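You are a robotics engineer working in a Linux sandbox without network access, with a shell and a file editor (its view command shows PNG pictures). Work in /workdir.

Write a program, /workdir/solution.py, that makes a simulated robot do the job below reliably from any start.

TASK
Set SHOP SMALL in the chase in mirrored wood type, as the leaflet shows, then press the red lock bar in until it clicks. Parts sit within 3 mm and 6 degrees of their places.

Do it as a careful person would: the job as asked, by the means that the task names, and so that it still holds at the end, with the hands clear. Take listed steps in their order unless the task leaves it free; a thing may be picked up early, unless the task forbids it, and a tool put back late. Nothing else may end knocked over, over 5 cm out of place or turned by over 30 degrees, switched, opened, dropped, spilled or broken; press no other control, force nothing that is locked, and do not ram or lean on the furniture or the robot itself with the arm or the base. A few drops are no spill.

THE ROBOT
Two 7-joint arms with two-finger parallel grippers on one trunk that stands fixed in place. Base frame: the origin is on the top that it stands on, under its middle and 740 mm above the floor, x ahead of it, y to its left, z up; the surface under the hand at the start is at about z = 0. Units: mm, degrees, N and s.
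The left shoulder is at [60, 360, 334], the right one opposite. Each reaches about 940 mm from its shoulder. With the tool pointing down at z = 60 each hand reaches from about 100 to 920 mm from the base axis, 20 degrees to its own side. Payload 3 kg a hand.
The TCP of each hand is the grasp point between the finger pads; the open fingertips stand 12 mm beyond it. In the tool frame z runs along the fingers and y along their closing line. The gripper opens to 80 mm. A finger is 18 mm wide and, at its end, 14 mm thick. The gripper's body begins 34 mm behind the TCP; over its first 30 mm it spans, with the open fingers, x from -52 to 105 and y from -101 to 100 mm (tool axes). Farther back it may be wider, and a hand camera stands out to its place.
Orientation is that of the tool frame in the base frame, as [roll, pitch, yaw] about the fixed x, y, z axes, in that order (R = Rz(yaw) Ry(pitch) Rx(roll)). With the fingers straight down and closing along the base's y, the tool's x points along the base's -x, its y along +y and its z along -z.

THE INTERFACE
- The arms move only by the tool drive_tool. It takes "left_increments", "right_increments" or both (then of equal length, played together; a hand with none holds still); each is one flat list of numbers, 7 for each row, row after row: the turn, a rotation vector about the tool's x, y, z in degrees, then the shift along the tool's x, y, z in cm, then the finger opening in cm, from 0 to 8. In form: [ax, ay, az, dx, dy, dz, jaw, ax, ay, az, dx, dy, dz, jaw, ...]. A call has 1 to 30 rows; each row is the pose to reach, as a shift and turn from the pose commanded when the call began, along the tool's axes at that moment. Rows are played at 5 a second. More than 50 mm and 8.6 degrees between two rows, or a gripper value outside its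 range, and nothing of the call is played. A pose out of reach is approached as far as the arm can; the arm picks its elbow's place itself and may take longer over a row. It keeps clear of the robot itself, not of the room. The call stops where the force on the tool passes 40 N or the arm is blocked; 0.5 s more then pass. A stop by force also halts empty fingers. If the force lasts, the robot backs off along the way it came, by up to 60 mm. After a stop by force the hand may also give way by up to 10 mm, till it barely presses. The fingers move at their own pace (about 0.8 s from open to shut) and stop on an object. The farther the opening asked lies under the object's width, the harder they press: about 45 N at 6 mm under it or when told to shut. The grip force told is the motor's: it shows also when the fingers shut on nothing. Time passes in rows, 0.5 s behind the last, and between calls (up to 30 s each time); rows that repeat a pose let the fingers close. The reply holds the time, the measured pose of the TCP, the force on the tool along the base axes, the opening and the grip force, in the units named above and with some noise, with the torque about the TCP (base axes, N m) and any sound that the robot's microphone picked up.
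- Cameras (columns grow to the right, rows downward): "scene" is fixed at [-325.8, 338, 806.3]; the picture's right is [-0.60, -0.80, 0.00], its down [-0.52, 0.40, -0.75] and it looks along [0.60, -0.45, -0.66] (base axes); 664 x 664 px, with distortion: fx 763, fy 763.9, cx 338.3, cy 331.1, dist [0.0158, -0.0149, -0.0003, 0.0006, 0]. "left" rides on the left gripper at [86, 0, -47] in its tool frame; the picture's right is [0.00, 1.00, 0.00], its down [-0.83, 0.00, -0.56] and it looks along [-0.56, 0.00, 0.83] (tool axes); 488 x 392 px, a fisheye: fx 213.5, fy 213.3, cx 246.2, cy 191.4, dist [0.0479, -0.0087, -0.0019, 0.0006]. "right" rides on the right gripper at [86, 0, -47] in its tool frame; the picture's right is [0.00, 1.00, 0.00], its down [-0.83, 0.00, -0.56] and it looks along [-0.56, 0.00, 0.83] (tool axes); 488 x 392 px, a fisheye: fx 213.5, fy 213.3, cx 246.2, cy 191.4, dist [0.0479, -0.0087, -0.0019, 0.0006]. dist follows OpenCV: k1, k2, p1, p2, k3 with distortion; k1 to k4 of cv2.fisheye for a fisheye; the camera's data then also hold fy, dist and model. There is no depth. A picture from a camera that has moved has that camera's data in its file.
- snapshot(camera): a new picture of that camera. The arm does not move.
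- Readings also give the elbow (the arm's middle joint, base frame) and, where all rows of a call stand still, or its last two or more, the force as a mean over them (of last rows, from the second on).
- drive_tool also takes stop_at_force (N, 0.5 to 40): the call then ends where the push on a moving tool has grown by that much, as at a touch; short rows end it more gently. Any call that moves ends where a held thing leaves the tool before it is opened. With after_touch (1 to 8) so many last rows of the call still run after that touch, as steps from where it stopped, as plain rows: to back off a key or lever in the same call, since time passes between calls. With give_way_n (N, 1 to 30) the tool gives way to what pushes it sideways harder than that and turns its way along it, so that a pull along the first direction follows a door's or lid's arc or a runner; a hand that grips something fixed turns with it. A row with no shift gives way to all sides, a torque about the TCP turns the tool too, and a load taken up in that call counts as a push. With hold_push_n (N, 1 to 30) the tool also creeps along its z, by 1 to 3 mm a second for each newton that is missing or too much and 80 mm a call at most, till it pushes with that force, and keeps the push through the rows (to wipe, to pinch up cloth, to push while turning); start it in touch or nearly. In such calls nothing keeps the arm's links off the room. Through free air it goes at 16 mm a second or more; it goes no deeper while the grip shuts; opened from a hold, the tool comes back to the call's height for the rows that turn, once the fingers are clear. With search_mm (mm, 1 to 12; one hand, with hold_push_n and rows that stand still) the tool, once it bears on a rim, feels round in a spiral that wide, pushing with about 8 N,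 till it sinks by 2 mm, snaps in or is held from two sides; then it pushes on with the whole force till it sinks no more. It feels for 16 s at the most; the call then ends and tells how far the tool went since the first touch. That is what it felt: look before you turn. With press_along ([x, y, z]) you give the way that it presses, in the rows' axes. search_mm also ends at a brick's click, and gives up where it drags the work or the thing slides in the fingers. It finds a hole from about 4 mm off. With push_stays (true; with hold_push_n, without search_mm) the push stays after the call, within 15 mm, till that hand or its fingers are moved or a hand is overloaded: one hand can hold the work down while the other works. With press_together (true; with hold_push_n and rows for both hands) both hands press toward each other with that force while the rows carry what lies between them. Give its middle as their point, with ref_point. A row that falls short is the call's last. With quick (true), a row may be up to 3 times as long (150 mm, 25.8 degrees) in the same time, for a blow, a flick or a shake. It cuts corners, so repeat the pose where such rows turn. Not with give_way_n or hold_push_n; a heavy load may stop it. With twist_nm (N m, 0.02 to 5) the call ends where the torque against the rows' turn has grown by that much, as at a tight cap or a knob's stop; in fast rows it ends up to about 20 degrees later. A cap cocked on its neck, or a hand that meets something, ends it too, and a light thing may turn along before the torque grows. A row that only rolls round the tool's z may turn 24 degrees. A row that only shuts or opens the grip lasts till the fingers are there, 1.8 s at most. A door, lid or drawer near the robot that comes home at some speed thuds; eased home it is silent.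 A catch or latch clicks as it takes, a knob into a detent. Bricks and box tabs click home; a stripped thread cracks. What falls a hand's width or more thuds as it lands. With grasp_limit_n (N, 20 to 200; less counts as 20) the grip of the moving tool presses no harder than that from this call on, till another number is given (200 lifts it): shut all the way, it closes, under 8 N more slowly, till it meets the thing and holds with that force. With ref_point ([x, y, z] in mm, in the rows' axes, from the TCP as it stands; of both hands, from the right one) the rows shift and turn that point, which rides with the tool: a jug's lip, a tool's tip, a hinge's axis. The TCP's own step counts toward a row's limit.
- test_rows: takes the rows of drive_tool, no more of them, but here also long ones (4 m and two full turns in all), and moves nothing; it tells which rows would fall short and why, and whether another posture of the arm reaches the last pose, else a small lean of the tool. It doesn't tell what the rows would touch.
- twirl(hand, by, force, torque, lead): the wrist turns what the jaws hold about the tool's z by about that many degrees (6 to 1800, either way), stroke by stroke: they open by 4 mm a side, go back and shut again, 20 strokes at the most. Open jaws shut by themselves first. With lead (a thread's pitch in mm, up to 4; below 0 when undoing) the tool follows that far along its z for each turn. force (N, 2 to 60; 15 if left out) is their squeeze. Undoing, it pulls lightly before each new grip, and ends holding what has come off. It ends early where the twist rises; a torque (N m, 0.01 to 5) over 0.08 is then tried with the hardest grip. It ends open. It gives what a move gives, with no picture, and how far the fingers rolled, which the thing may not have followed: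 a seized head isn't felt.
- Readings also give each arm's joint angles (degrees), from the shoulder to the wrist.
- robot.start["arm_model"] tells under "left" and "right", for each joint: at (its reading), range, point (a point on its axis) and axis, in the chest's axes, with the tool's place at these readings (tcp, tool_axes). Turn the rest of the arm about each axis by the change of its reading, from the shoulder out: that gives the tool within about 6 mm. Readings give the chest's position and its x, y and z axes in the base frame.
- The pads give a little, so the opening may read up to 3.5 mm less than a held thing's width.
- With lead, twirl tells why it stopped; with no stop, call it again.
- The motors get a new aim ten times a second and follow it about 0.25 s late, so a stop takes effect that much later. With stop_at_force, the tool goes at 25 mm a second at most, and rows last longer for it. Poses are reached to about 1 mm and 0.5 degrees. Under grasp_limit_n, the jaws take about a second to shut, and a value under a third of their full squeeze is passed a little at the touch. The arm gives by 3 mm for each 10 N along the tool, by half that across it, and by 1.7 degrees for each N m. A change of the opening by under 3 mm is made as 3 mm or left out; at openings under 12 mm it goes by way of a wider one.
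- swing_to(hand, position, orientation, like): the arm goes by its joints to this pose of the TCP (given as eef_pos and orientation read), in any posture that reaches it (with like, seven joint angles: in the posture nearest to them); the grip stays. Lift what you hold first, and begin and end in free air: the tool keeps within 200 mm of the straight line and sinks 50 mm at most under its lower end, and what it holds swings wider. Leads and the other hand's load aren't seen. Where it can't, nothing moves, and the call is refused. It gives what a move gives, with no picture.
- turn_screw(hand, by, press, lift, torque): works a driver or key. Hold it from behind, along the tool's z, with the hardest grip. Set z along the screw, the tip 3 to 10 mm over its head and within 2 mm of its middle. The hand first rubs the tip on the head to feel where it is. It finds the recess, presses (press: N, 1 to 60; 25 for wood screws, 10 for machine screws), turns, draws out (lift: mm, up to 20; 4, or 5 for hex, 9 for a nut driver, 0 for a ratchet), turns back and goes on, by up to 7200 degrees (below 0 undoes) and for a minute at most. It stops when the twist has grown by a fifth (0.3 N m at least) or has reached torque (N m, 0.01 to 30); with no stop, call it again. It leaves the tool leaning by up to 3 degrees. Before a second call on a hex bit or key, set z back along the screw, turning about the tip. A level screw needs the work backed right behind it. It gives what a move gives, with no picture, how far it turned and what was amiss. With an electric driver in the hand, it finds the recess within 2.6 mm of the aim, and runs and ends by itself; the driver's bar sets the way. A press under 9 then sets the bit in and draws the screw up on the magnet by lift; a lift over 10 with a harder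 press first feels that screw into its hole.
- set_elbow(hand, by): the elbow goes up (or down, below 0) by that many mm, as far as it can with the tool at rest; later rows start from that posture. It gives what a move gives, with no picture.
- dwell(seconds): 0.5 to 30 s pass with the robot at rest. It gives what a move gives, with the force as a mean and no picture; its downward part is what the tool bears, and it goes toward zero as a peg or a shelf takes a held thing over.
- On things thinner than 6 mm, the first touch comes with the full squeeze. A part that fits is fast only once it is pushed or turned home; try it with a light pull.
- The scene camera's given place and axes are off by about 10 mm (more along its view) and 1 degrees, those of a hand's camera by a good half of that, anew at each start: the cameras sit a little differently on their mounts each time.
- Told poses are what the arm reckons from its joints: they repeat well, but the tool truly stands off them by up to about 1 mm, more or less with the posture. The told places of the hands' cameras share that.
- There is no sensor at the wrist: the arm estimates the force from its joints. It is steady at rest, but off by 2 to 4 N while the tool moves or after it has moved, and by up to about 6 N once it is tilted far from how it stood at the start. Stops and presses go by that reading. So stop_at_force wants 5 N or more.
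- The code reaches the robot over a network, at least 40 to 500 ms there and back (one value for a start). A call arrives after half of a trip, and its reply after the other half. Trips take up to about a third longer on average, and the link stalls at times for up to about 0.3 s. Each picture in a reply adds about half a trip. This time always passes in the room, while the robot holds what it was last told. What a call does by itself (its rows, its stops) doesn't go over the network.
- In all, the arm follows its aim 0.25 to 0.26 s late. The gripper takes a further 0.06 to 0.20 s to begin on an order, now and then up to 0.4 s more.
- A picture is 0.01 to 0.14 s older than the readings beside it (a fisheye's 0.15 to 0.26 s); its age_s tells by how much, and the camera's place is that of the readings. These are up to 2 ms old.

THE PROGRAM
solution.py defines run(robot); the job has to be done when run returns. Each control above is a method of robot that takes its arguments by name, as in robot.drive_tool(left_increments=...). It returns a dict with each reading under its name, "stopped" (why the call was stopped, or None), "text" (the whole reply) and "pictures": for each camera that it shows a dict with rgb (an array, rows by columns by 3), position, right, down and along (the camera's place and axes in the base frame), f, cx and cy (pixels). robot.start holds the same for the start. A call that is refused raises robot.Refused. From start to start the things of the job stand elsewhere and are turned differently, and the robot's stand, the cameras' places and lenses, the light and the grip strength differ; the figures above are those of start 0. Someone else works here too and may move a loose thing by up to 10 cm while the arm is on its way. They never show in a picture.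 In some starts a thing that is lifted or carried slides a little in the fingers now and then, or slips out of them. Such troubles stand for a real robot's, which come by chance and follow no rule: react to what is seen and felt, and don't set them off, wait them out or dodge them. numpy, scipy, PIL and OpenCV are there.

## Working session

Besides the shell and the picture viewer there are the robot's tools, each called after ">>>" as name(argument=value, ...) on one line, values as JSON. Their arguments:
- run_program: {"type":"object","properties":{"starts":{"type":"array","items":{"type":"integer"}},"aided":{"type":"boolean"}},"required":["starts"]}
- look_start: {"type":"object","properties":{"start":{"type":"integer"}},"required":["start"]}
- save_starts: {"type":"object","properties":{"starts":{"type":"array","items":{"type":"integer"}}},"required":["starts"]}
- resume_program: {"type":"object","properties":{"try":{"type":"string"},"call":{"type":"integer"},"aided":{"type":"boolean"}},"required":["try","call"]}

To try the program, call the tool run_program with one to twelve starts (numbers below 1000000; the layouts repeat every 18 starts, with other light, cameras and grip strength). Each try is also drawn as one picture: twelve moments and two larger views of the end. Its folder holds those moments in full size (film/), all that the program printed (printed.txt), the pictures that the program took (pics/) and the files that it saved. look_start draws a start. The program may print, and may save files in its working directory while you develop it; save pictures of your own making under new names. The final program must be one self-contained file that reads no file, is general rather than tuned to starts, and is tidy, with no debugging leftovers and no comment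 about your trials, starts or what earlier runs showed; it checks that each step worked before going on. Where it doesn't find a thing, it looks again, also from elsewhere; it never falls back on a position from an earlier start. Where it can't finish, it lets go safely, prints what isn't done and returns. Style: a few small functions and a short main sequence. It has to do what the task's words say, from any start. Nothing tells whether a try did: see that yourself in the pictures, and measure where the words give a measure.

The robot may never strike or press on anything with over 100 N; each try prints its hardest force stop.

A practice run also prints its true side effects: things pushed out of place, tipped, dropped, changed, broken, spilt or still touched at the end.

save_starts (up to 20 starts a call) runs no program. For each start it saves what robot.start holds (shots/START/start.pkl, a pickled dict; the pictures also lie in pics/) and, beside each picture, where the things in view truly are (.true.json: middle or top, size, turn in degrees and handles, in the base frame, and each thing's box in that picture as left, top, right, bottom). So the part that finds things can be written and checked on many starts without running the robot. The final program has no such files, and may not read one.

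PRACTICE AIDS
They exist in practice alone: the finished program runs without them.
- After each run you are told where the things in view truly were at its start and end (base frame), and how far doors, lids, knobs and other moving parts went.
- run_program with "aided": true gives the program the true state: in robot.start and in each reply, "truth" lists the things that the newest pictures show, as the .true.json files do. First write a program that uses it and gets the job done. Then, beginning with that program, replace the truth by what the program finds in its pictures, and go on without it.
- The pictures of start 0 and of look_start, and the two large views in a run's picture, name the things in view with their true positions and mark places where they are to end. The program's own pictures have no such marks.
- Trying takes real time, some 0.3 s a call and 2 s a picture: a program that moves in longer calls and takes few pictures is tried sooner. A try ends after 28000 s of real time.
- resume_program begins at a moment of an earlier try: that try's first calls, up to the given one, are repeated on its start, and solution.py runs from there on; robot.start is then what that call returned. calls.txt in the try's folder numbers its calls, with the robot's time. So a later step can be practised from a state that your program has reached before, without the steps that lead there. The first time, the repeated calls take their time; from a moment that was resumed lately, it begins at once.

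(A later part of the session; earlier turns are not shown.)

View /workdir/runs/041_start100/film.png

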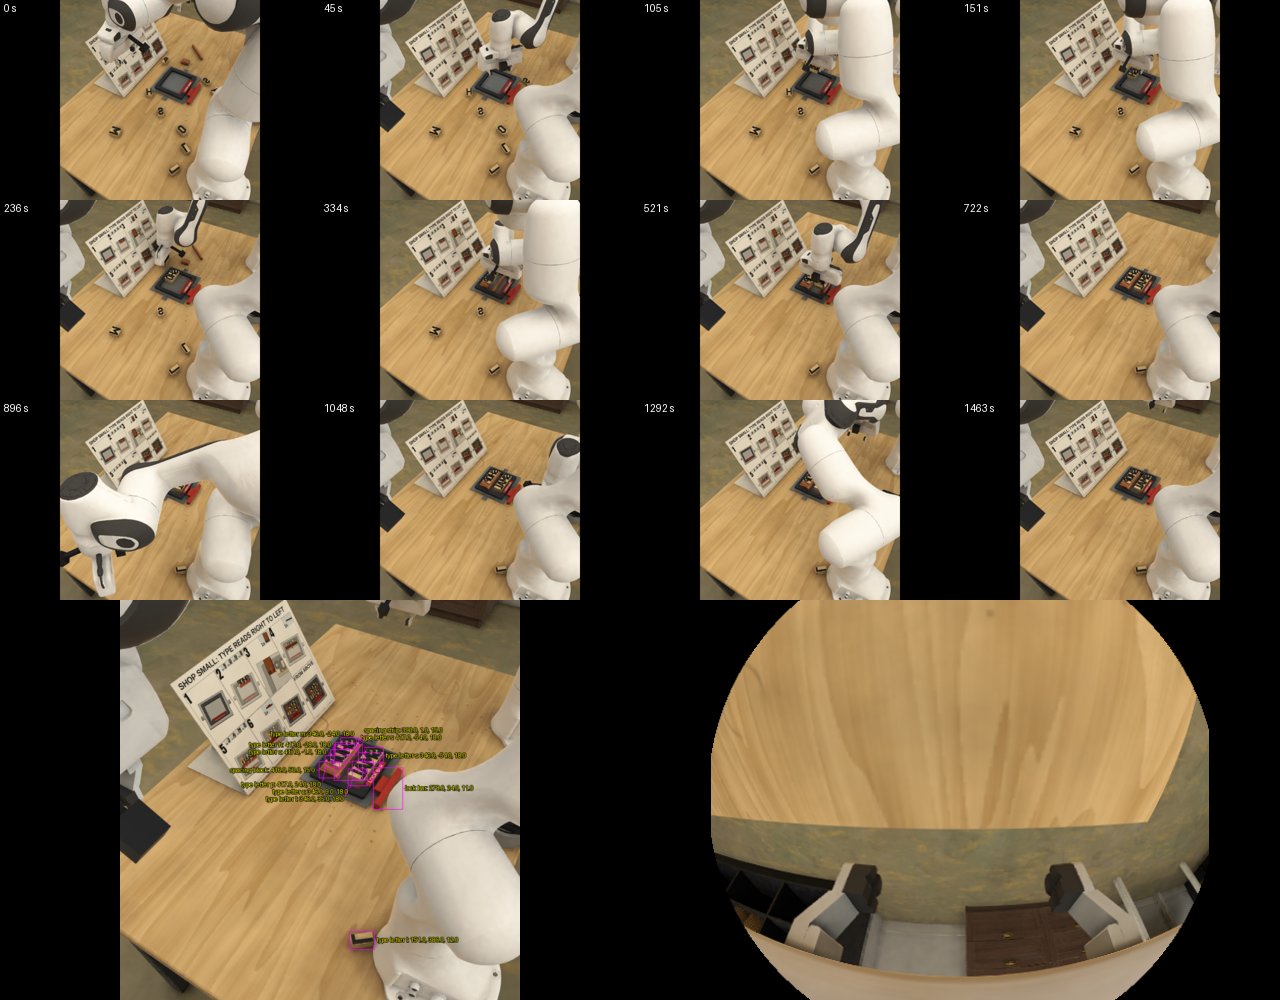

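```bash
cd /workdir; ls runs/041_start100 | head; cat runs/041_start100/printed.txt | tail -20; wc -l runs/041_start100/calls.txt; sed -n 380,450p runs/041_start100/calls.txt | cut -c1-200
```

```text
calls.txt
film
film.png
pics
printed.txt
solution.py
Not done: the L can't be found. In the chase: S H O P block strip S M A L.
752 runs/041_start100/calls.txt
380 707.6 s swing_to
381 708.6 s drive_tool
382 708.8 s snapshot
383 712.2 s swing_to
384 715.2 s swing_to
385 716.2 s drive_tool
386 716.3 s snapshot
387 719.3 s swing_to
388 721.7 s swing_to
389 723.6 s swing_to
390 725.2 s swing_to
391 726.3 s drive_tool
392 726.4 s snapshot
393 729.8 s swing_to
394 732.7 s swing_to
395 733.7 s drive_tool
396 733.8 s snapshot
397 736.8 s swing_to
398 739.3 s swing_to
399 740.3 s drive_tool
400 740.4 s snapshot
401 743.8 s swing_to
402 746.7 s swing_to
403 747.7 s drive_tool
404 747.8 s snapshot
405 751.9 s swing_to
406 755.6 s swing_to
407 756.6 s drive_tool
408 756.7 s snapshot
409 760.2 s swing_to
410 763.0 s swing_to
411 764.1 s drive_tool
412 764.2 s snapshot
413 768.2 s swing_to
414 771.8 s swing_to
415 772.8 s drive_tool
416 772.9 s snapshot
417 776.1 s swing_to
418 779.0 s swing_to
419 780.0 s drive_tool
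420 780.2 s snapshot
421 782.9 s swing_to
422 785.0 s swing_to
423 786.0 s drive_tool
424 786.1 s snapshot
425 788.6 s swing_to
426 790.3 s swing_to
427 792.1 s swing_to
428 793.1 s drive_tool
429 793.2 s snapshot
430 796.7 s swing_to
431 799.6 s swing_to
432 800.6 s drive_tool
433 800.8 s snapshot
434 804.3 s swing_to
435 809.2 s drive_tool
436 813.4 s swing_to
437 816.0 s drive_tool
438 817.0 s drive_tool
439 817.2 s snapshot
440 820.9 s drive_tool
441 821.9 s drive_tool
442 822.0 s snapshot
443 825.3 s swing_to
444 826.3 s drive_tool
445 826.4 s snapshot
446 830.1 s drive_tool
447 831.2 s drive_tool
448 831.3 s snapshot
449 845.2 s swing_to
450 847.5 s swing_to
```

```bash
cd /workdir/dev; wc -l p*.py; cat p5_main.py
```

```text
  261 p1_geometry.py
  382 p2_vision.py
  211 p3_arm.py
  368 p4_job.py
  308 p5_main.py
 1530 total
# ------------------------------------------------------------------ handling

def line_up(bench, name, goal, sets):
    """Hover over a part until a fresh picture bears out the plan for it; return the part and the move."""
    move, further_looks = None, bench.look_around(name)
    for looks in range(18):
        part = bench.find(name, further_looks)
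        if looks < 3 or not hovers(move, part):
            move = (sets and plan_setting(bench, part, goal) or plan_laying(bench, part, goal)
                    or plan_laying(bench, part, goal, 20))
        if looks and hovers(move, part):
            return part, move
        if move is None:
            bench.loose.remove(part)
            bench.search(name, part.middle)
            continue
        try:
            bench.travel(move.arm, move.start)
        except Setback as setback:
            print('NO TRAVEL', setback)  # DEBUG
            bench.failed += [(move.arm, move.grip.tool(part.pose))] * 2
        bench.notice(bench.snap(move.arm, 80))
    raise Setback(f'there is no way to grip the {name}')


def hovers(move, part):
    return move and near(move.arm.tool, raised(move.grip.tool(part.pose)))


def holds(move):
    return -4 < move.arm.width - move.grip.width < (7 if move.grip.twist else 2.5)


def check_hold(part, move):
    if not holds(move):
        raise Setback(f'the {part.name} slipped out')


def take(bench, part, move):
    arm, tool = move.arm, move.grip.tool(part.pose)
    bench.loose.remove(part)
    arm.drive([pose(*30 * unit((0, 0, 1) - tool[2, 1] * tool[:3, 1])) @ tool], move.grip.opening, rest=2)
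    if not arm.drive([tool], step=2.5, stop_at_force=8)['stopped']:
        arm.drive(jaw=0, rest=5)
    if not holds(move):
        release(arm, move.grip.opening)
        raise Setback(f"the {part.name} wasn't gripped")
    arm.drive([raised(tool)], step=12)
    check_hold(part, move)


def in_hand(part, view, held):
    """How a part sits in the hand that took a view, starting from how it should."""
    model = Part(part.name, view.tool @ held).edges(view)
    if part.kind.colour == 'black':
        body = part.kind.body(WOOD)
        model = np.vstack([model[model[:, 9] < 0], body[body[:, 2] < 19]])
    fits = [fit(model, [view], raised(view.tool @ held, -slid), (2.5, 0.7, 2.5, 0.3, 0.5, 1), (8, 5, 3, 2, 2),
                pivot=view.tool) for slid in (0, 5)]
    T, support = fits[int(fits[1][1] > fits[0][1] + 0.08)]
    print('held', part.name, offset(inv(view.tool) @ T @ inv(held)), '%.2f' % support)  # DEBUG
    return inv(view.tool) @ T


def release(arm, width):
    arm.drive(jaw=width, rest=4)
    arm.drive([raised(arm.tool)], step=12)


def lay(bench, part, move, held):
    """Put a held part down on the bench."""
    move.arm.drive([raised(move.goal, -0.5) @ inv(held)], step=2.5, stop_at_force=8)
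    check_hold(part, move)
    release(move.arm, move.grip.width + SPARE)
    bench.laid.append(part.name)
    laid = Part(part.name, Part(part.name, move.goal).flat, 400)
    if laid.tumbled:
        bench.search(laid.name, laid.middle)
    else:
        bench.loose.append(laid)


def locate_chase(bench, view, blinds=()):
    """The chase's pose as the arm that took the view has to reckon with it."""
    blinds = [*blinds, *[b for part in bench.set for b in part.boxes(1.5)]]
    T, support = fit(CHASE_EDGES, [view], bench.chase, (2, 2, 1, 0.3, 0.3, 0.5), blinds=blinds)
    return T if support > 0.5 else bench.chase


def seat(bench, part, move, view, held, slot):
    """Lower a held part into the chase with room to spare, feel it home and let go of it."""
    arm = move.arm
    place = locate_chase(bench, view, placed(arm.tool @ held, part.kind.boxes, 2)) @ slot
    flip = inv(bench.chase @ slot) @ move.goal

    def go(x, y, z, turn=0, step=2.5, **touch):
        reply = arm.drive([place @ pose(x, y, z, rz=turn) @ flip @ inv(held)], step=step, **touch)
        check_hold(part, move)
        if touch: print('   ', np.array([x, y, z]), '->', (inv(place) @ arm.tool @ held)[:3, 3], reply[arm.side + '_contact_force'])  # DEBUG
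        return (inv(place) @ arm.tool @ held)[:3, 3]

    def sink(x, y, z, turn=0, short_by=4, ease=0):
        height = go(x, y, z, turn, stop_at_force=8)[2]
        if height > max(z, 0) + short_by:
            go(x - ease, y, height + 1, turn)    # off its neighbour, so as not to lift that too
            raise Setback(f'the {part.name} met something on its way in')
        return height

    if part.name == 'bar':
        go(0, 0, 26)
        sink(0, 0, -2, short_by=7)
    elif part.name == 'strip':
        go(0, 0, 16, 20, step=6)
        go(0, 0, max(2, sink(0, 0, 2, 20)))
        sink(0, 0, -2)
    else:
        y = -2 if slot[1, 3] > 0 else 0
        z = 13 if slot[0, 3] - part.kind.size[0] / 2 < 6 - HALF_WIDTH else 3    # over the rim for a row's last
        go(-6, y, 28)
        sink(-6, y, z)
        x = go(3, y, z, step=0.7, stop_at_force=6)[0]
        if x < -1.5:
            x = go(3, y, z, step=0.7, stop_at_force=10)[0]
        z = sink(x, y, -2, ease=2)
        if y:
            go(x, 0.7, z + 0.3)
    release(arm, move.grip.width + 4)
    bench.set.append(Part(part.name, bench.chase @ slot @ flip))


def let_go(arm):
    """Put down whatever a hand holds, and lift it clear."""
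    with suppress(Setback):
        if arm.jaw == 0 and arm.width > 5:
            arm.drive([raised(arm.tool, 12 - arm.tool[2, 3])], step=2.5, stop_at_force=7)
            arm.drive(jaw=min(80, arm.width + 4), rest=4)
        if arm.tool[2, 3] < 100:
            arm.drive([raised(arm.tool, 100 - arm.tool[2, 3])], step=12)


def recover(bench, part, move):
    """After a setback: put the part back if it is still held, and see where it lies. Returns the views."""
    arm = move.arm
    bench.failed.append((arm, move.grip.tool(part.pose)))
    with suppress(Setback):
        arm.drive(rest=4)
        if arm.jaw == 0 and arm.width > 5:
            arm.drive([raised(arm.tool)], step=12)
            bench.travel(arm, move.start, move.grip.load(part.kind))
    let_go(arm)
    return bench.search(part.name, arm.tool[:3, 3])[1]


def shift(bench, part, move, slot):
    """Carry a part into its slot or on to the bench; return the views that show the outcome."""
    try:
        take(bench, part, move)
        bench.travel(move.arm, move.end, move.grip.load(part.kind))
        view = bench.snap(move.arm)
        check_hold(part, move)
        held = in_hand(part, view, inv(move.grip.pose))
        if move.sets:
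            seat(bench, part, move, view, held, slot)
            return [bench.snap(move.arm, 80)]
        lay(bench, part, move, held)
        return []
    except Setback as setback:
        print('SETBACK', setback, bench.robot.n)  # DEBUG
        return recover(bench, part, move)


# ------------------------------------------------------------------ in the chase

def astray(bench, part, views, mm=3):
    """Whether most of the views that show a set part's place fail to show it there, within mm and 6 degrees."""
    verdicts = []
    for view in views:
        if norm(view.camera[:3, 3] - part.middle) < 270:
            chase = locate_chase(bench, view)
            meant = Part(part.name, chase @ inv(bench.chase) @ part.pose)
            others = [b for other in bench.set if other is not part for b in other.boxes()] + placed(chase, CHASE_WALLS)
            if len(find_edges(view, meant.edges(view), meant.pose, 2, others)[0]) >= 20:
                seen = refit(meant, view, others, (2, 2, 0.1, 0.3, 0.3, 3))
                enough = 0.3 if part.name == 'strip' else 0.4
                verdicts.append(seen.support > enough and near(seen.pose, meant.pose, mm, 6))
                if not verdicts[-1] or part is bench.set[-1]: print('set', part.name, offset(inv(meant.pose) @ seen.pose)[[0, 1, 5]], '%.2f' % seen.support, verdicts[-1])  # DEBUG
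    return 2 * sum(verdicts) < len(verdicts)


def review(bench, views, first):
    """Check the set parts from this number on. One that is well out of place is loose again, as are those after it."""
    for i, part in list(enumerate(bench.set))[first:]:
        if astray(bench, part, views):
            del bench.set[i]
            found, views = bench.search(part.name, part.middle)
            upright = found and not rest_of(found.pose)
            close = upright and distance(carried(found.pose, part.kind.skin), part.boxes()).max() < 5
            if not close and astray(bench, part, views):
                bench.loose += bench.set[i:]
                del bench.set[i:]
                return
            bench.loose = [other for other in bench.loose if norm(other.middle - part.middle) > 25]
            bench.set.insert(i, part)


def fill(bench, slots):
    """Set parts in their slots, in order, until all are seen there. Strays in the chase are cleared away first."""
    first, opening = len(bench.set), [box((-HALF_WIDTH, -HALF_DEPTH, 0), (HALF_WIDTH, HALF_DEPTH, 99), bench.chase)]
    for _ in range(2 * len(slots) + 16):
        name, slot = slots[len(bench.set) - first]
        strays = [part.name for part in bench.loose if distance(carried(part.pose, part.kind.skin), opening).min() < 0]
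        clear = strays in ([], [name])
        part, move = line_up(bench, name if clear else strays[-1], bench.chase @ slot, clear)
        review(bench, shift(bench, part, move, slot), first)
        if len(bench.set) == first + len(slots):
            return
    raise Setback(f"the {name} won't go in")


def hand_over_chase(bench, spot, opening):
    """Hover with the handier arm over a tool pose in the chase; return the arm, that pose and the chase."""
    options = [(arm, T, *arm.postures((bench.chase @ T)[None], bench.tall(arm), 45))
               for arm in bench.arms for T in (spot, spot @ pose(rz=180))]
    options.sort(key=lambda o: o[3][0] + o[0].parked + abs(o[2] - o[0].joints).max() / 200)
    for arm, T, joints, cost in options:
        if np.isfinite(cost[0]):
            with suppress(Setback):
                bench.travel(arm, joints[0])
                return arm, T, locate_chase(bench, bench.snap(arm, opening))
    raise Setback('no hand can get to the chase')


def push_up(bench, parts, gap, places, opening, tip):
    """Push parts across a gap, away from the lock bar's side, with the fingertips at a height."""
    edge = min(carried(inv(bench.chase) @ part.pose, part.kind.skin)[:, 1].min() for part in parts)
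    homes = [pose(*bench.chase[:3, 1] * gap) @ part.pose for part in parts]
    for tolerance in (2.5, 3, 5):
        arm, tool, chase = hand_over_chase(bench, hand_at(0, edge - 9, tip + 12, 90), opening)
        for x in places:
            above, behind, home, back = (chase @ pose(x, y, z) @ tool
                                         for y, z in ((-4, 25), (-4, 0), (gap + 1.3, 0), (gap - 3, 0)))
            arm.drive([above])
            if not arm.drive([behind], step=2.5, stop_at_force=8)['stopped']:
                reply = arm.drive([home], step=2, rest=1)
                print('  pushed', offset(inv(home) @ arm.tool), reply[arm.side + '_contact_force'])  # DEBUG
                arm.drive([back], step=8)
            arm.drive([raised(arm.tool, 25)], step=8)
        arm.drive([raised(chase @ tool, 45)])
        for part, home in zip(parts, homes):
            part.pose = home
        view = bench.snap(arm, 80)
        if not any(astray(bench, part, [view], tolerance) for part in parts):
            return
    raise Setback(f"the {parts[0].name} and its row won't go home")


def press_bar(bench):
    """Press on the lock bar's handle, a millimetre at a time, until it clicks; return a view of the chase."""
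    for _ in range(3):
        arm, tool, chase = hand_over_chase(bench, hand_at(0, BAR_Y, BED + 36 + 12, 90), 0)
        arm.drive([raised(chase @ tool, 10)], step=12)
        for _ in range(25):
            if arm.drive([raised(arm.tool, -1)], step=0.6)['stopped'] or bench.clicked:
                break
        print('pressed', _, (arm.tool - chase @ tool)[2, 3], bench.robot.last[arm.side + '_contact_force'], bench.clicked)  # DEBUG
        arm.drive([raised(arm.tool, 7)], step=4)    # takes the strain off the arm
        arm.drive([raised(chase @ tool, 60)])
        if bench.clicked:
            return bench.snap(arm, 80)
    raise Setback("the lock bar won't click")


# ------------------------------------------------------------------ the job

FAR_Y, STRIP_Y, NEAR_Y, BAR_Y = 36.6, 10.6, -15.4, -47.0
STRIP_GAP, ROW_GAP = 30, 18.2    # how far short of their places these are let go, as a finger has to fit in behind


def row(names, y):
    """Names and slots, from the chase's right wall leftward."""
    ends = HALF_WIDTH - np.cumsum([0] + [KINDS[name].size[0] for name in names])
    return [(name, pose((right + left) / 2, y, BED)) for name, right, left in zip(names, ends, ends[1:])]


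def job(bench):
    bench.survey()
    print(len(bench.loose), '; '.join(show(p) for p in bench.loose))  # DEBUG
    fill(bench, row([*'SHOP', 'block'], FAR_Y) + [('strip', pose(0, STRIP_Y - STRIP_GAP, BED))])
    push_up(bench, bench.set[-1:], STRIP_GAP, [0], 80, BED + 3)
    fill(bench, row('SMALL', NEAR_Y - ROW_GAP))
    push_up(bench, bench.set[-5:], ROW_GAP, [39, -45, -9], 12, RIM + 1.5)
    fill(bench, [('bar', pose(0, BAR_Y, BED))])
    view = press_bar(bench)
    visible = [part for part in bench.set if part.name != 'strip']    # the rows hide the strip
    amiss = [part.name for part in visible if astray(bench, part, [view])]
    if amiss:
        raise Setback(f"the bar is locked, but not seen in their places are: {', '.join(amiss)}")


def run(robot):
    bench = Bench(robot)
    try:
        job(bench)
    except Exception as trouble:
        print(f"Not done: {trouble}. In the chase: {' '.join(part.name for part in bench.set) or 'nothing'}.")
    for arm in bench.arms:
        let_go(arm)
```

```bash
cd /workdir/dev; cat p4_job.py
```

```text
# ------------------------------------------------------------------ what is where

def hand_at(x, y, z, heading):
    """A tool pose with the fingers down and the camera looking along a heading."""
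    return pose(x, y, z, rz=heading) @ DOWN


# Hand poses from which the left camera looks over the bench; the right one's are their mirror images.
OVERVIEW = [(420, 250, 310, 0), (400, 220, 310, 180)]
SEARCH = [(450, 480, 200, 0), (380, 480, 200, 180), (330, 60, 200, 0), (300, 60, 220, 180), (400, 250, 200, 90),
          (400, 250, 200, -90), (160, 160, 290, 180), (-20, 90, 320, 180), (640, 330, 320, -90), (640, 330, 320, 90)]
WORK_AREA = 650    # what seems to lie farther from the chase than this is the floor or the furniture


class Bench:
    """The robot at its bench, and what it knows of the things there."""

    def __init__(self, robot):
        self.robot = robot
        self.arms = [Arm(robot, 'left'), Arm(robot, 'right')]
        self.chase = self.leaflet = None
        self.loose, self.set = [], []
        self.missed = {}    # where parts were last before they went missing
        self.laid = []      # the names of the parts that were laid out anew
        self.failed = []    # arms and tool poses with which a grip went wrong

    @property
    def clicked(self):
        return any(arm.clicked for arm in self.arms)

    def other(self, arm):
        return self.arms[1 - self.arms.index(arm)]

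    def tall(self, arm, parked=True):
        """What an arm has to keep clear of, with the other arm parked or as it stands."""
        other = self.other(arm)
        leaflet = [slab(275)] if self.leaflet is None else placed(self.leaflet, LEAFLET_BOXES, 8)
        return leaflet + placed(np.eye(4), MAST + other.boxes(PARK if parked else other.joints), 6)

    def low(self, but=None):
        """The bench, the chase and the parts, which the fingers have to keep clear of."""
        parts = [b for part in self.loose + self.set if part is not but for b in part.boxes(1.5)]
        return [slab(1.5)] + placed(self.chase, CHASE_WALLS + CHASE_PLATE, 1) + parts

    def way(self, arm, start, goal, points, parked, but=None):
        """The postures to swing through, above all parts. The points ride with the tool."""
        floor = np.clip(arm.height(np.array([start, goal])).min() - 50, 32, 70)
        standing = [b for p in self.loose + self.set if p is not but and p.middle[2] > 17 for b in p.boxes(3)]
        return arm.route(start, goal, points, self.tall(arm, parked), [slab(floor), *standing])

    def travel(self, arm, joints, load=None):
        """Swing an arm to a posture, with the other arm out of its way."""
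        other = self.other(arm)
        if not other.parked and joints is not PARK:
            self.travel(other, PARK)
        for stop in self.way(arm, arm.joints, joints, hand_points(round(arm.width)) if load is None else load, False):
            arm.swing(stop, 50 if load is None else 25)
        arm.parked = joints is PARK

    def hover(self, arm, tool):
        joints, cost = arm.postures(tool[None], self.tall(arm), 0)
        if np.isinf(cost[0]):
            raise Setback(f"the {arm.side} hand can't get there")
        self.travel(arm, joints[0])

    def snap(self, arm, jaw=None):
        arm.drive(jaw=jaw, rest=2 if jaw in (None, arm.jaw) else 5)
        other = self.other(arm)
        picture = self.robot.snapshot(camera=arm.side)['pictures'][arm.side]
        return View(picture, arm, MAST + arm.base + other.boxes(other.joints))

    def views(self, arm, tools):
        """Pictures from those of some tool poses that the arm can get to."""
        for tool in tools:
            try:
                self.hover(arm, tool)
            except Setback:
                continue
            yield self.snap(arm, 80)

    def sweep(self, spots):
        for arm in self.arms:
            yield from self.views(arm, [hand_at(x, arm.out * y, z, arm.out * turn) for x, y, z, turn in spots])

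    def blinds(self):
        return placed(self.leaflet, LEAFLET_BOXES, 6) + placed(self.chase, [box((-85, -77, 0), (85, 77, RIM + 1))]) + \
            [b for part in self.set for b in part.boxes(1)]

    def notice(self, view):
        """Bring the list of loose parts up to date with a view."""
        found = [part for part in find_parts(view, self.blinds()) if norm(part.middle - self.chase[:3, 3]) < WORK_AREA]
        kept = []
        for old in self.loose:
            again = refit(old, view, placed(self.leaflet, LEAFLET_BOXES, 6))
            twins = [part for part in found if distance(part.middle[None], old.boxes(6)) < 0]
            found = [part for part in found if part not in twins]
            best = min(twins + [again] * bool(again.support > 0.5), key=lambda part: part.doubt, default=None)
            if old.doubt and best and best.doubt < max(old.doubt, 350):
                kept.append(best)
            elif not old.doubt or best or again.doubt - 400 * (1 - again.support) > 400:
                kept.append(old)
            else:
                self.missed[old.name] = old.middle
        self.loose = kept + found

    def survey(self):
        """Find the chase, the leaflet and the parts, and measure against the chase how the cameras sit."""
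        for arm in self.arms:
            arm.drive([raised(arm.tool, max(0, 320 - arm.tool[2, 3]))], 80)
        views, further = list(self.sweep(OVERVIEW)), self.sweep([(x, y, 320, turn) for x, y, _, turn in SEARCH])
        self.chase, self.leaflet = find_chase(views), find_leaflet(views)
        while self.chase is None or self.leaflet is None:
            views.append(next(further, None))
            if views[-1] is None:
                raise Setback("the chase or the leaflet can't be found")
            self.chase, self.leaflet = find_chase(views), find_leaflet(views)
        for arm in self.arms[::-1]:
            close = list(itertools.islice(self.views(arm, self.chase @ headings(90) @ hand_at(-15, 0, 120, 0)), 3))
            views += close
            self.chase = calibrate(arm, [(view, *fit_chase(view, self.chase)) for view in close], self.chase)
            fits = [(view, *fit(CHASE_EDGES, [view], self.chase, (5, 5, 5, 1, 1, 2), (5, 4, 3, 2, 2)))
                    for view in views if view.arm is arm]
            self.chase = calibrate(arm, fits, self.chase)
        self.leaflet = fit_leaflet(views, self.leaflet)[0]
        for view in views:
            self.notice(view)

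    def views_round(self, place):
        """Pictures of a place from as many sides as an arm can get to, each from as near as it can."""
        for turn in (0, 90, 180, 270, 45, 135, 225, 315):
            tools = [pose(*place[:2], rz=turn) @ hand_at(-back, 0, z, 0)
                     for back, z in ((0, 120), (60, 170), (140, 270))]
            arms = sorted(self.arms, key=lambda arm: arm.parked)
            yield from itertools.islice((view for arm in arms for view in self.views(arm, tools)), 1)

    def search(self, name, place):
        """Look from all sides for a part near a place, however it lies; return it (None if not there) and the views."""
        views, self.missed[name] = list(itertools.islice(self.views_round(place), 4)), place
        blinds = placed(self.leaflet, LEAFLET_BOXES, 6) + placed(self.chase, CHASE_WALLS)
        part = find_lost(name, views, place, self.loose + self.set, blinds) if len(views) > 1 else None
        self.loose += [part] if part else []
        for view in views:
            self.notice(view)
        if part:
            propped = distance(carried(part.flat, part.kind.skin), self.low(but=part)[1:] + blinds).min() < 4
            if near(part.flat, part.pose, *((3, 4) if propped else (6, 15))):
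                part.pose, part.doubt = part.flat, 300 * (rest_of(part.pose) == 0)
        return part, views

    def look_again(self, name):
        """A look for a part where it went missing."""
        if name in self.missed:
            last = self.missed[name]
            part, _ = self.search(name, last)
            if part and norm((part.middle - last)[:2]) < 5:
                part.doubt = 0    # it was there all along
            yield

    def look_around(self, name):
        """Ever closer looks for a part: over the whole bench, then place by place."""
        last = self.missed.get(name, self.chase[:3, 3])
        for view in self.sweep(OVERVIEW + SEARCH):
            yield self.notice(view)
        places = [np.array((x, y)) for x in (100, 310, 520) for y in range(-525, 526, 210)]
        for place in sorted(places, key=lambda place: norm(place - last[:2])):
            yield self.search(name, place)

    def find(self, name, further_looks):
        """A loose part of this name; the one nearest to the chase goes first."""
        for _ in itertools.chain([None], self.look_again(name), further_looks):
            parts = [part for part in self.loose if part.name == name]
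            if parts:
                return min(parts, key=lambda part: norm(part.middle - self.chase[:3, 3]))
        raise Setback(f"the {name} can't be found")


# ------------------------------------------------------------------ choosing a grip

SPARE = 12    # how much wider than a part the fingers come down


@dataclass(eq=False)
class Grip:
    pose: np.ndarray       # of the tool in the part's frame, once the jaws are shut
    width: float
    cost: float = 0
    let_go: np.ndarray = None    # how it leaves the part on the bench, at the origin
    twist: float = 0       # the jaws may come down turned or shifted, and draw the part in as they shut
    shift: float = 0

    @property
    def opening(self):
        return round(self.width + SPARE + 2 * abs(self.shift) + abs(self.twist) / 2)

    def tool(self, T):
        """The tool's pose at a part in this pose, before the jaws shut."""
        tool = T @ self.pose
        return pose(*tool[:3, 3], rz=self.twist) @ pose(*-tool[:3, 3]) @ tool @ pose(y=self.shift)

    def load(self, kind):
        """Points on the hand and on the part that it holds, in the tool frame."""
        return np.vstack([hand_points(self.width), carried(inv(self.pose), kind.skin)])


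@dataclass
class Move:
    """A way to carry a part, with the arm's postures above both ends."""
    arm: Arm
    grip: Grip
    start: np.ndarray
    cost: float
    goal: np.ndarray = None
    end: np.ndarray = None
    sets: bool = False    # into the chase, rather than on to the bench


def setting_grips(kind):
    height, width = kind.grip
    return [Grip(pose(z=height, rz=turn) @ DOWN, width) for turn in (0, 180)]


@cache
def all_grips(kind):
    """Grips from all sides and at several depths, with enough of the pads on the part."""
    onto = [pose(rz=90), np.eye(4), pose(rx=90)]
    pad = np.array([(x, 0, z) for x in range(-8, 9, 2) for z in range(-8, 12, 2)])
    grips = [Grip(pose(*point) @ onto[axis] @ pose(ry=lean) @ pose(z=back, rz=turn) @ DOWN, width,
                  back / 10 + 0.6 * any(point[:2]))
             for point, axis, width in kind.holds for lean in np.arange(0, 360, 7.5) for turn in (0, 180)
             for back in (0, 4, 7, 10, 14, 18)]
    return [g for g in grips if distance(carried(g.pose, hand_points(g.width + 3)), kind.boxes).min() > 0.5
            and (distance(carried(g.pose, pad), kind.boxes) < 0).mean() > 0.15]


def strain(grip, T):
    """The cost of the hand's lean at a part that lies on the bench in this pose; inf if the hand can't be there."""
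    tool = T @ grip.pose
    free = tool[2, 2] < -0.49 and abs(tool[2, 1]) < 0.2 and carried(tool, hand_points(grip.opening))[:, 2].min() > 1.5
    return (np.degrees(np.arccos(min(1, -tool[2, 2]))) / 35) ** 2 if free else np.inf


@cache
def laying_grips(kind, before, after):
    """Grips that take a part from one rest to another, the easiest first.

    As the hand can't lean far, a rolled part may be let go a little tipped, so that it settles by itself.
    """
    lying, flat, rated = kind.resting(RESTS[before]), kind.resting(RESTS[after]), []
    skin = carried(flat, kind.skin)
    for grip in [g for g in all_grips(kind) if strain(g, lying) < np.inf]:
        axis = (flat @ grip.pose)[:3, 1]
        foot = abs(skin[skin[:, 2] < 0.5] @ np.cross(axis, (0, 0, 1))).max()
        safe = 0.65 * np.degrees(np.arctan2(foot, skin[:, 2].max() / 2)) * (before != after)
        ends = [kind.resting(pose(0, 0, 0, *axis * tip) @ flat) for tip in (0, -12, 12, -22, 22) if abs(tip) <= safe]
        options = [replace(grip, let_go=T, cost=grip.cost + (carried(T, kind.skin)[:, 2].max() - skin[:, 2].max()) / 12)
                   for T in ends]
        rated.append(min(((g.cost + strain(g, lying) + strain(g, g.let_go), g) for g in options), key=lambda r: r[0]))
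    return [grip for rating, grip in sorted(rated, key=lambda r: r[0]) if rating < np.inf]


def sweeping(grips):
    """Grips for a part in a tight spot."""
    for grip, twist, shift in itertools.product(grips, (-30, -15, 0, 15, 30), (-24, -12, 0, 12, 24)):
        grip = replace(grip, cost=grip.cost + abs(twist) / 15 + abs(shift) / 12, twist=twist, shift=shift)
        if grip.opening <= 80:
            yield grip


def approaches(bench, arm, part, tools, grips):
    """For grips at tool poses: the postures above them and their costs (inf where the hand has no room)."""
    joints, costs, tall = np.zeros((len(tools), 7)), np.full(len(tools), np.inf), bench.tall(arm)
    obstacles = [b for b in tall + bench.low(but=part) if distance(tools[:, :3, 3], [b]).min(initial=np.inf) < 170]
    lean = np.degrees(np.arccos(np.clip(-tools[:, 2, 2], -1, 1)))
    openings, ease = np.array([g.opening for g in grips]), (lean / 35) ** 2 + [g.cost for g in grips]
    for opening in set(openings):
        mine = (lean < 61) & (abs(tools[:, 2, 1]) < 0.5) & (openings == opening)
        gap = arm.room(tools[mine], hand_points(opening), obstacles)
        costs[mine] = np.where(gap > 0, np.exp(-abs(gap) / 2) + ease[mine], np.inf)
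    costs[np.argsort(costs)[400:]] = np.inf
    free = np.isfinite(costs)
    if free.any():
        joints[free], effort = arm.postures(tools[free], tall)
        costs[free] += effort
    return joints, costs


def pickups(bench, part, grips):
    """The ways to take a part up with these grips, the easiest first."""
    moves, tools = [], np.array([g.tool(part.pose) for g in grips]).reshape(-1, 4, 4)
    for arm in bench.arms:
        for grip, tool, start, cost in zip(grips, tools, *approaches(bench, arm, part, tools, grips)):
            failures = np.isfinite(cost) and sum(arm is a and near(T, tool) for a, T in bench.failed)
            if np.isfinite(cost) and failures < 2:
                there = near(arm.tool, raised(tool))
                moves.append(Move(arm, grip, start, cost + 0.4 * arm.parked + 4 * failures - 2 * there))
    return sorted(moves, key=lambda move: move.cost)


def endings(bench, arm, kind, grip, goal):
    """For the poses that a part may have at its goal: the cost with this grip, the pose and the posture."""
    goals = np.array([goal, goal @ pose(rz=180)] if kind.either_way else [goal])
    ends, costs = arm.postures(goals @ grip.pose, bench.tall(arm), LIFT - BED)
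    return zip(costs, goals, ends)


def easiest(bench, part, moves):
    """The best of some moves; None if there is none. A high way costs more, as a part that slips out bounces far."""
    rated = []
    for move in sorted(moves, key=lambda move: move.cost)[:12]:
        if all(move.cost < other.cost - 0.3 for other in rated):
            with suppress(Setback):
                stops = bench.way(move.arm, move.start, move.end, move.grip.load(part.kind), True, part)
                top = max(move.arm.height(between(a, b)).max() for a, b in zip([move.start, *stops], stops))
                rated.append(replace(move, cost=move.cost + max(0, top - 110) / 40))
    return min(rated, key=lambda move: move.cost, default=None)


def plan_setting(bench, part, goal):
    """The easiest move that takes an upright part straight to its goal in the chase; None if there is none."""
    moves = [replace(move, goal=T, end=end, sets=True, cost=move.cost + cost + abs(end - move.start).max() / 400)
             for move in pickups(bench, part, setting_grips(part.kind))
             for cost, T, end in endings(bench, move.arm, part.kind, move.grip, goal)
             if np.isfinite(cost) and part.pose[2, 2] > 0.996]
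    return easiest(bench, part, moves)


def free_spots(bench, part, count):
    """Places near the chase with room for a part and the fingers, the roomiest first."""
    spots = carried(bench.chase, np.array([(x, y, 3.0) for x in range(-360, 361, 30) for y in range(-210, 31, 30)]))
    tall = placed(bench.leaflet, LEAFLET_BOXES) + MAST + [b for arm in bench.arms for b in arm.base]
    room = np.minimum(distance(spots, bench.low(but=part)[1:]) - part.kind.size.max() / 2, distance(spots, tall) - 110)
    chosen = []
    for i in np.argsort(-room):
        if room[i] > 12 and len(chosen) < count and all(norm(spots[i] - spot) > 80 for spot in chosen):
            chosen.append(spots[i])
    return [pose(x, y) for x, y, _ in chosen]


def plan_laying(bench, part, goal, count=6):
    """A move that lays a part out on the bench: a roll nearer to upright if that is easy, else in a handier place."""
    kind, rest, moves = part.kind, rest_of(part.pose), []
    rolls = min(2, len(kind.next_rests(rest)))
    spots = np.array([spot @ headings(45) for spot in free_spots(bench, part, count)]).reshape(-1, 4, 4)

    def reach(arm, grip, T):
        return approaches(bench, arm, part, spots @ T @ grip.pose, [Grip(grip.pose, grip.width)] * len(spots))

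    @cache
    def onward(after):
        """For each spot: the cost of the move that has to follow."""
        grips = [g for last in kind.next_rests(after) for g in laying_grips(kind, after, last)[:4]]
        return np.min([reach(arm, grip, kind.resting(RESTS[after]))[1]
                       + (0 if after else np.log1p(min(e[0] for e in endings(bench, arm, kind, grip, goal))))
                       for arm in bench.arms for grip in grips or setting_grips(kind)], axis=0)

    aims = [(after, laying_grips(kind, rest, after)) for after in [*kind.next_rests(rest), rest]]
    for after, grips in aims + [(rest, sweeping(aims[-1][1]))]:
        extra = (4 + 2 * bench.laid.count(part.name)) * rolls * (after == rest)
        for move in pickups(bench, part, list(grips))[:8]:
            ends, costs = reach(move.arm, move.grip, move.grip.let_go)
            moves += [replace(move, goal=spot @ move.grip.let_go, end=end,
                              cost=move.cost + cost + extra + abs(end - move.start).max() / 200)
                      for spot, end, cost in zip(spots, ends, costs + onward(after)) if np.isfinite(cost)]
        if any(move.cost < 5.5 + 2.5 * rolls + extra for move in moves):
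            break
    return easiest(bench, part, moves)
```

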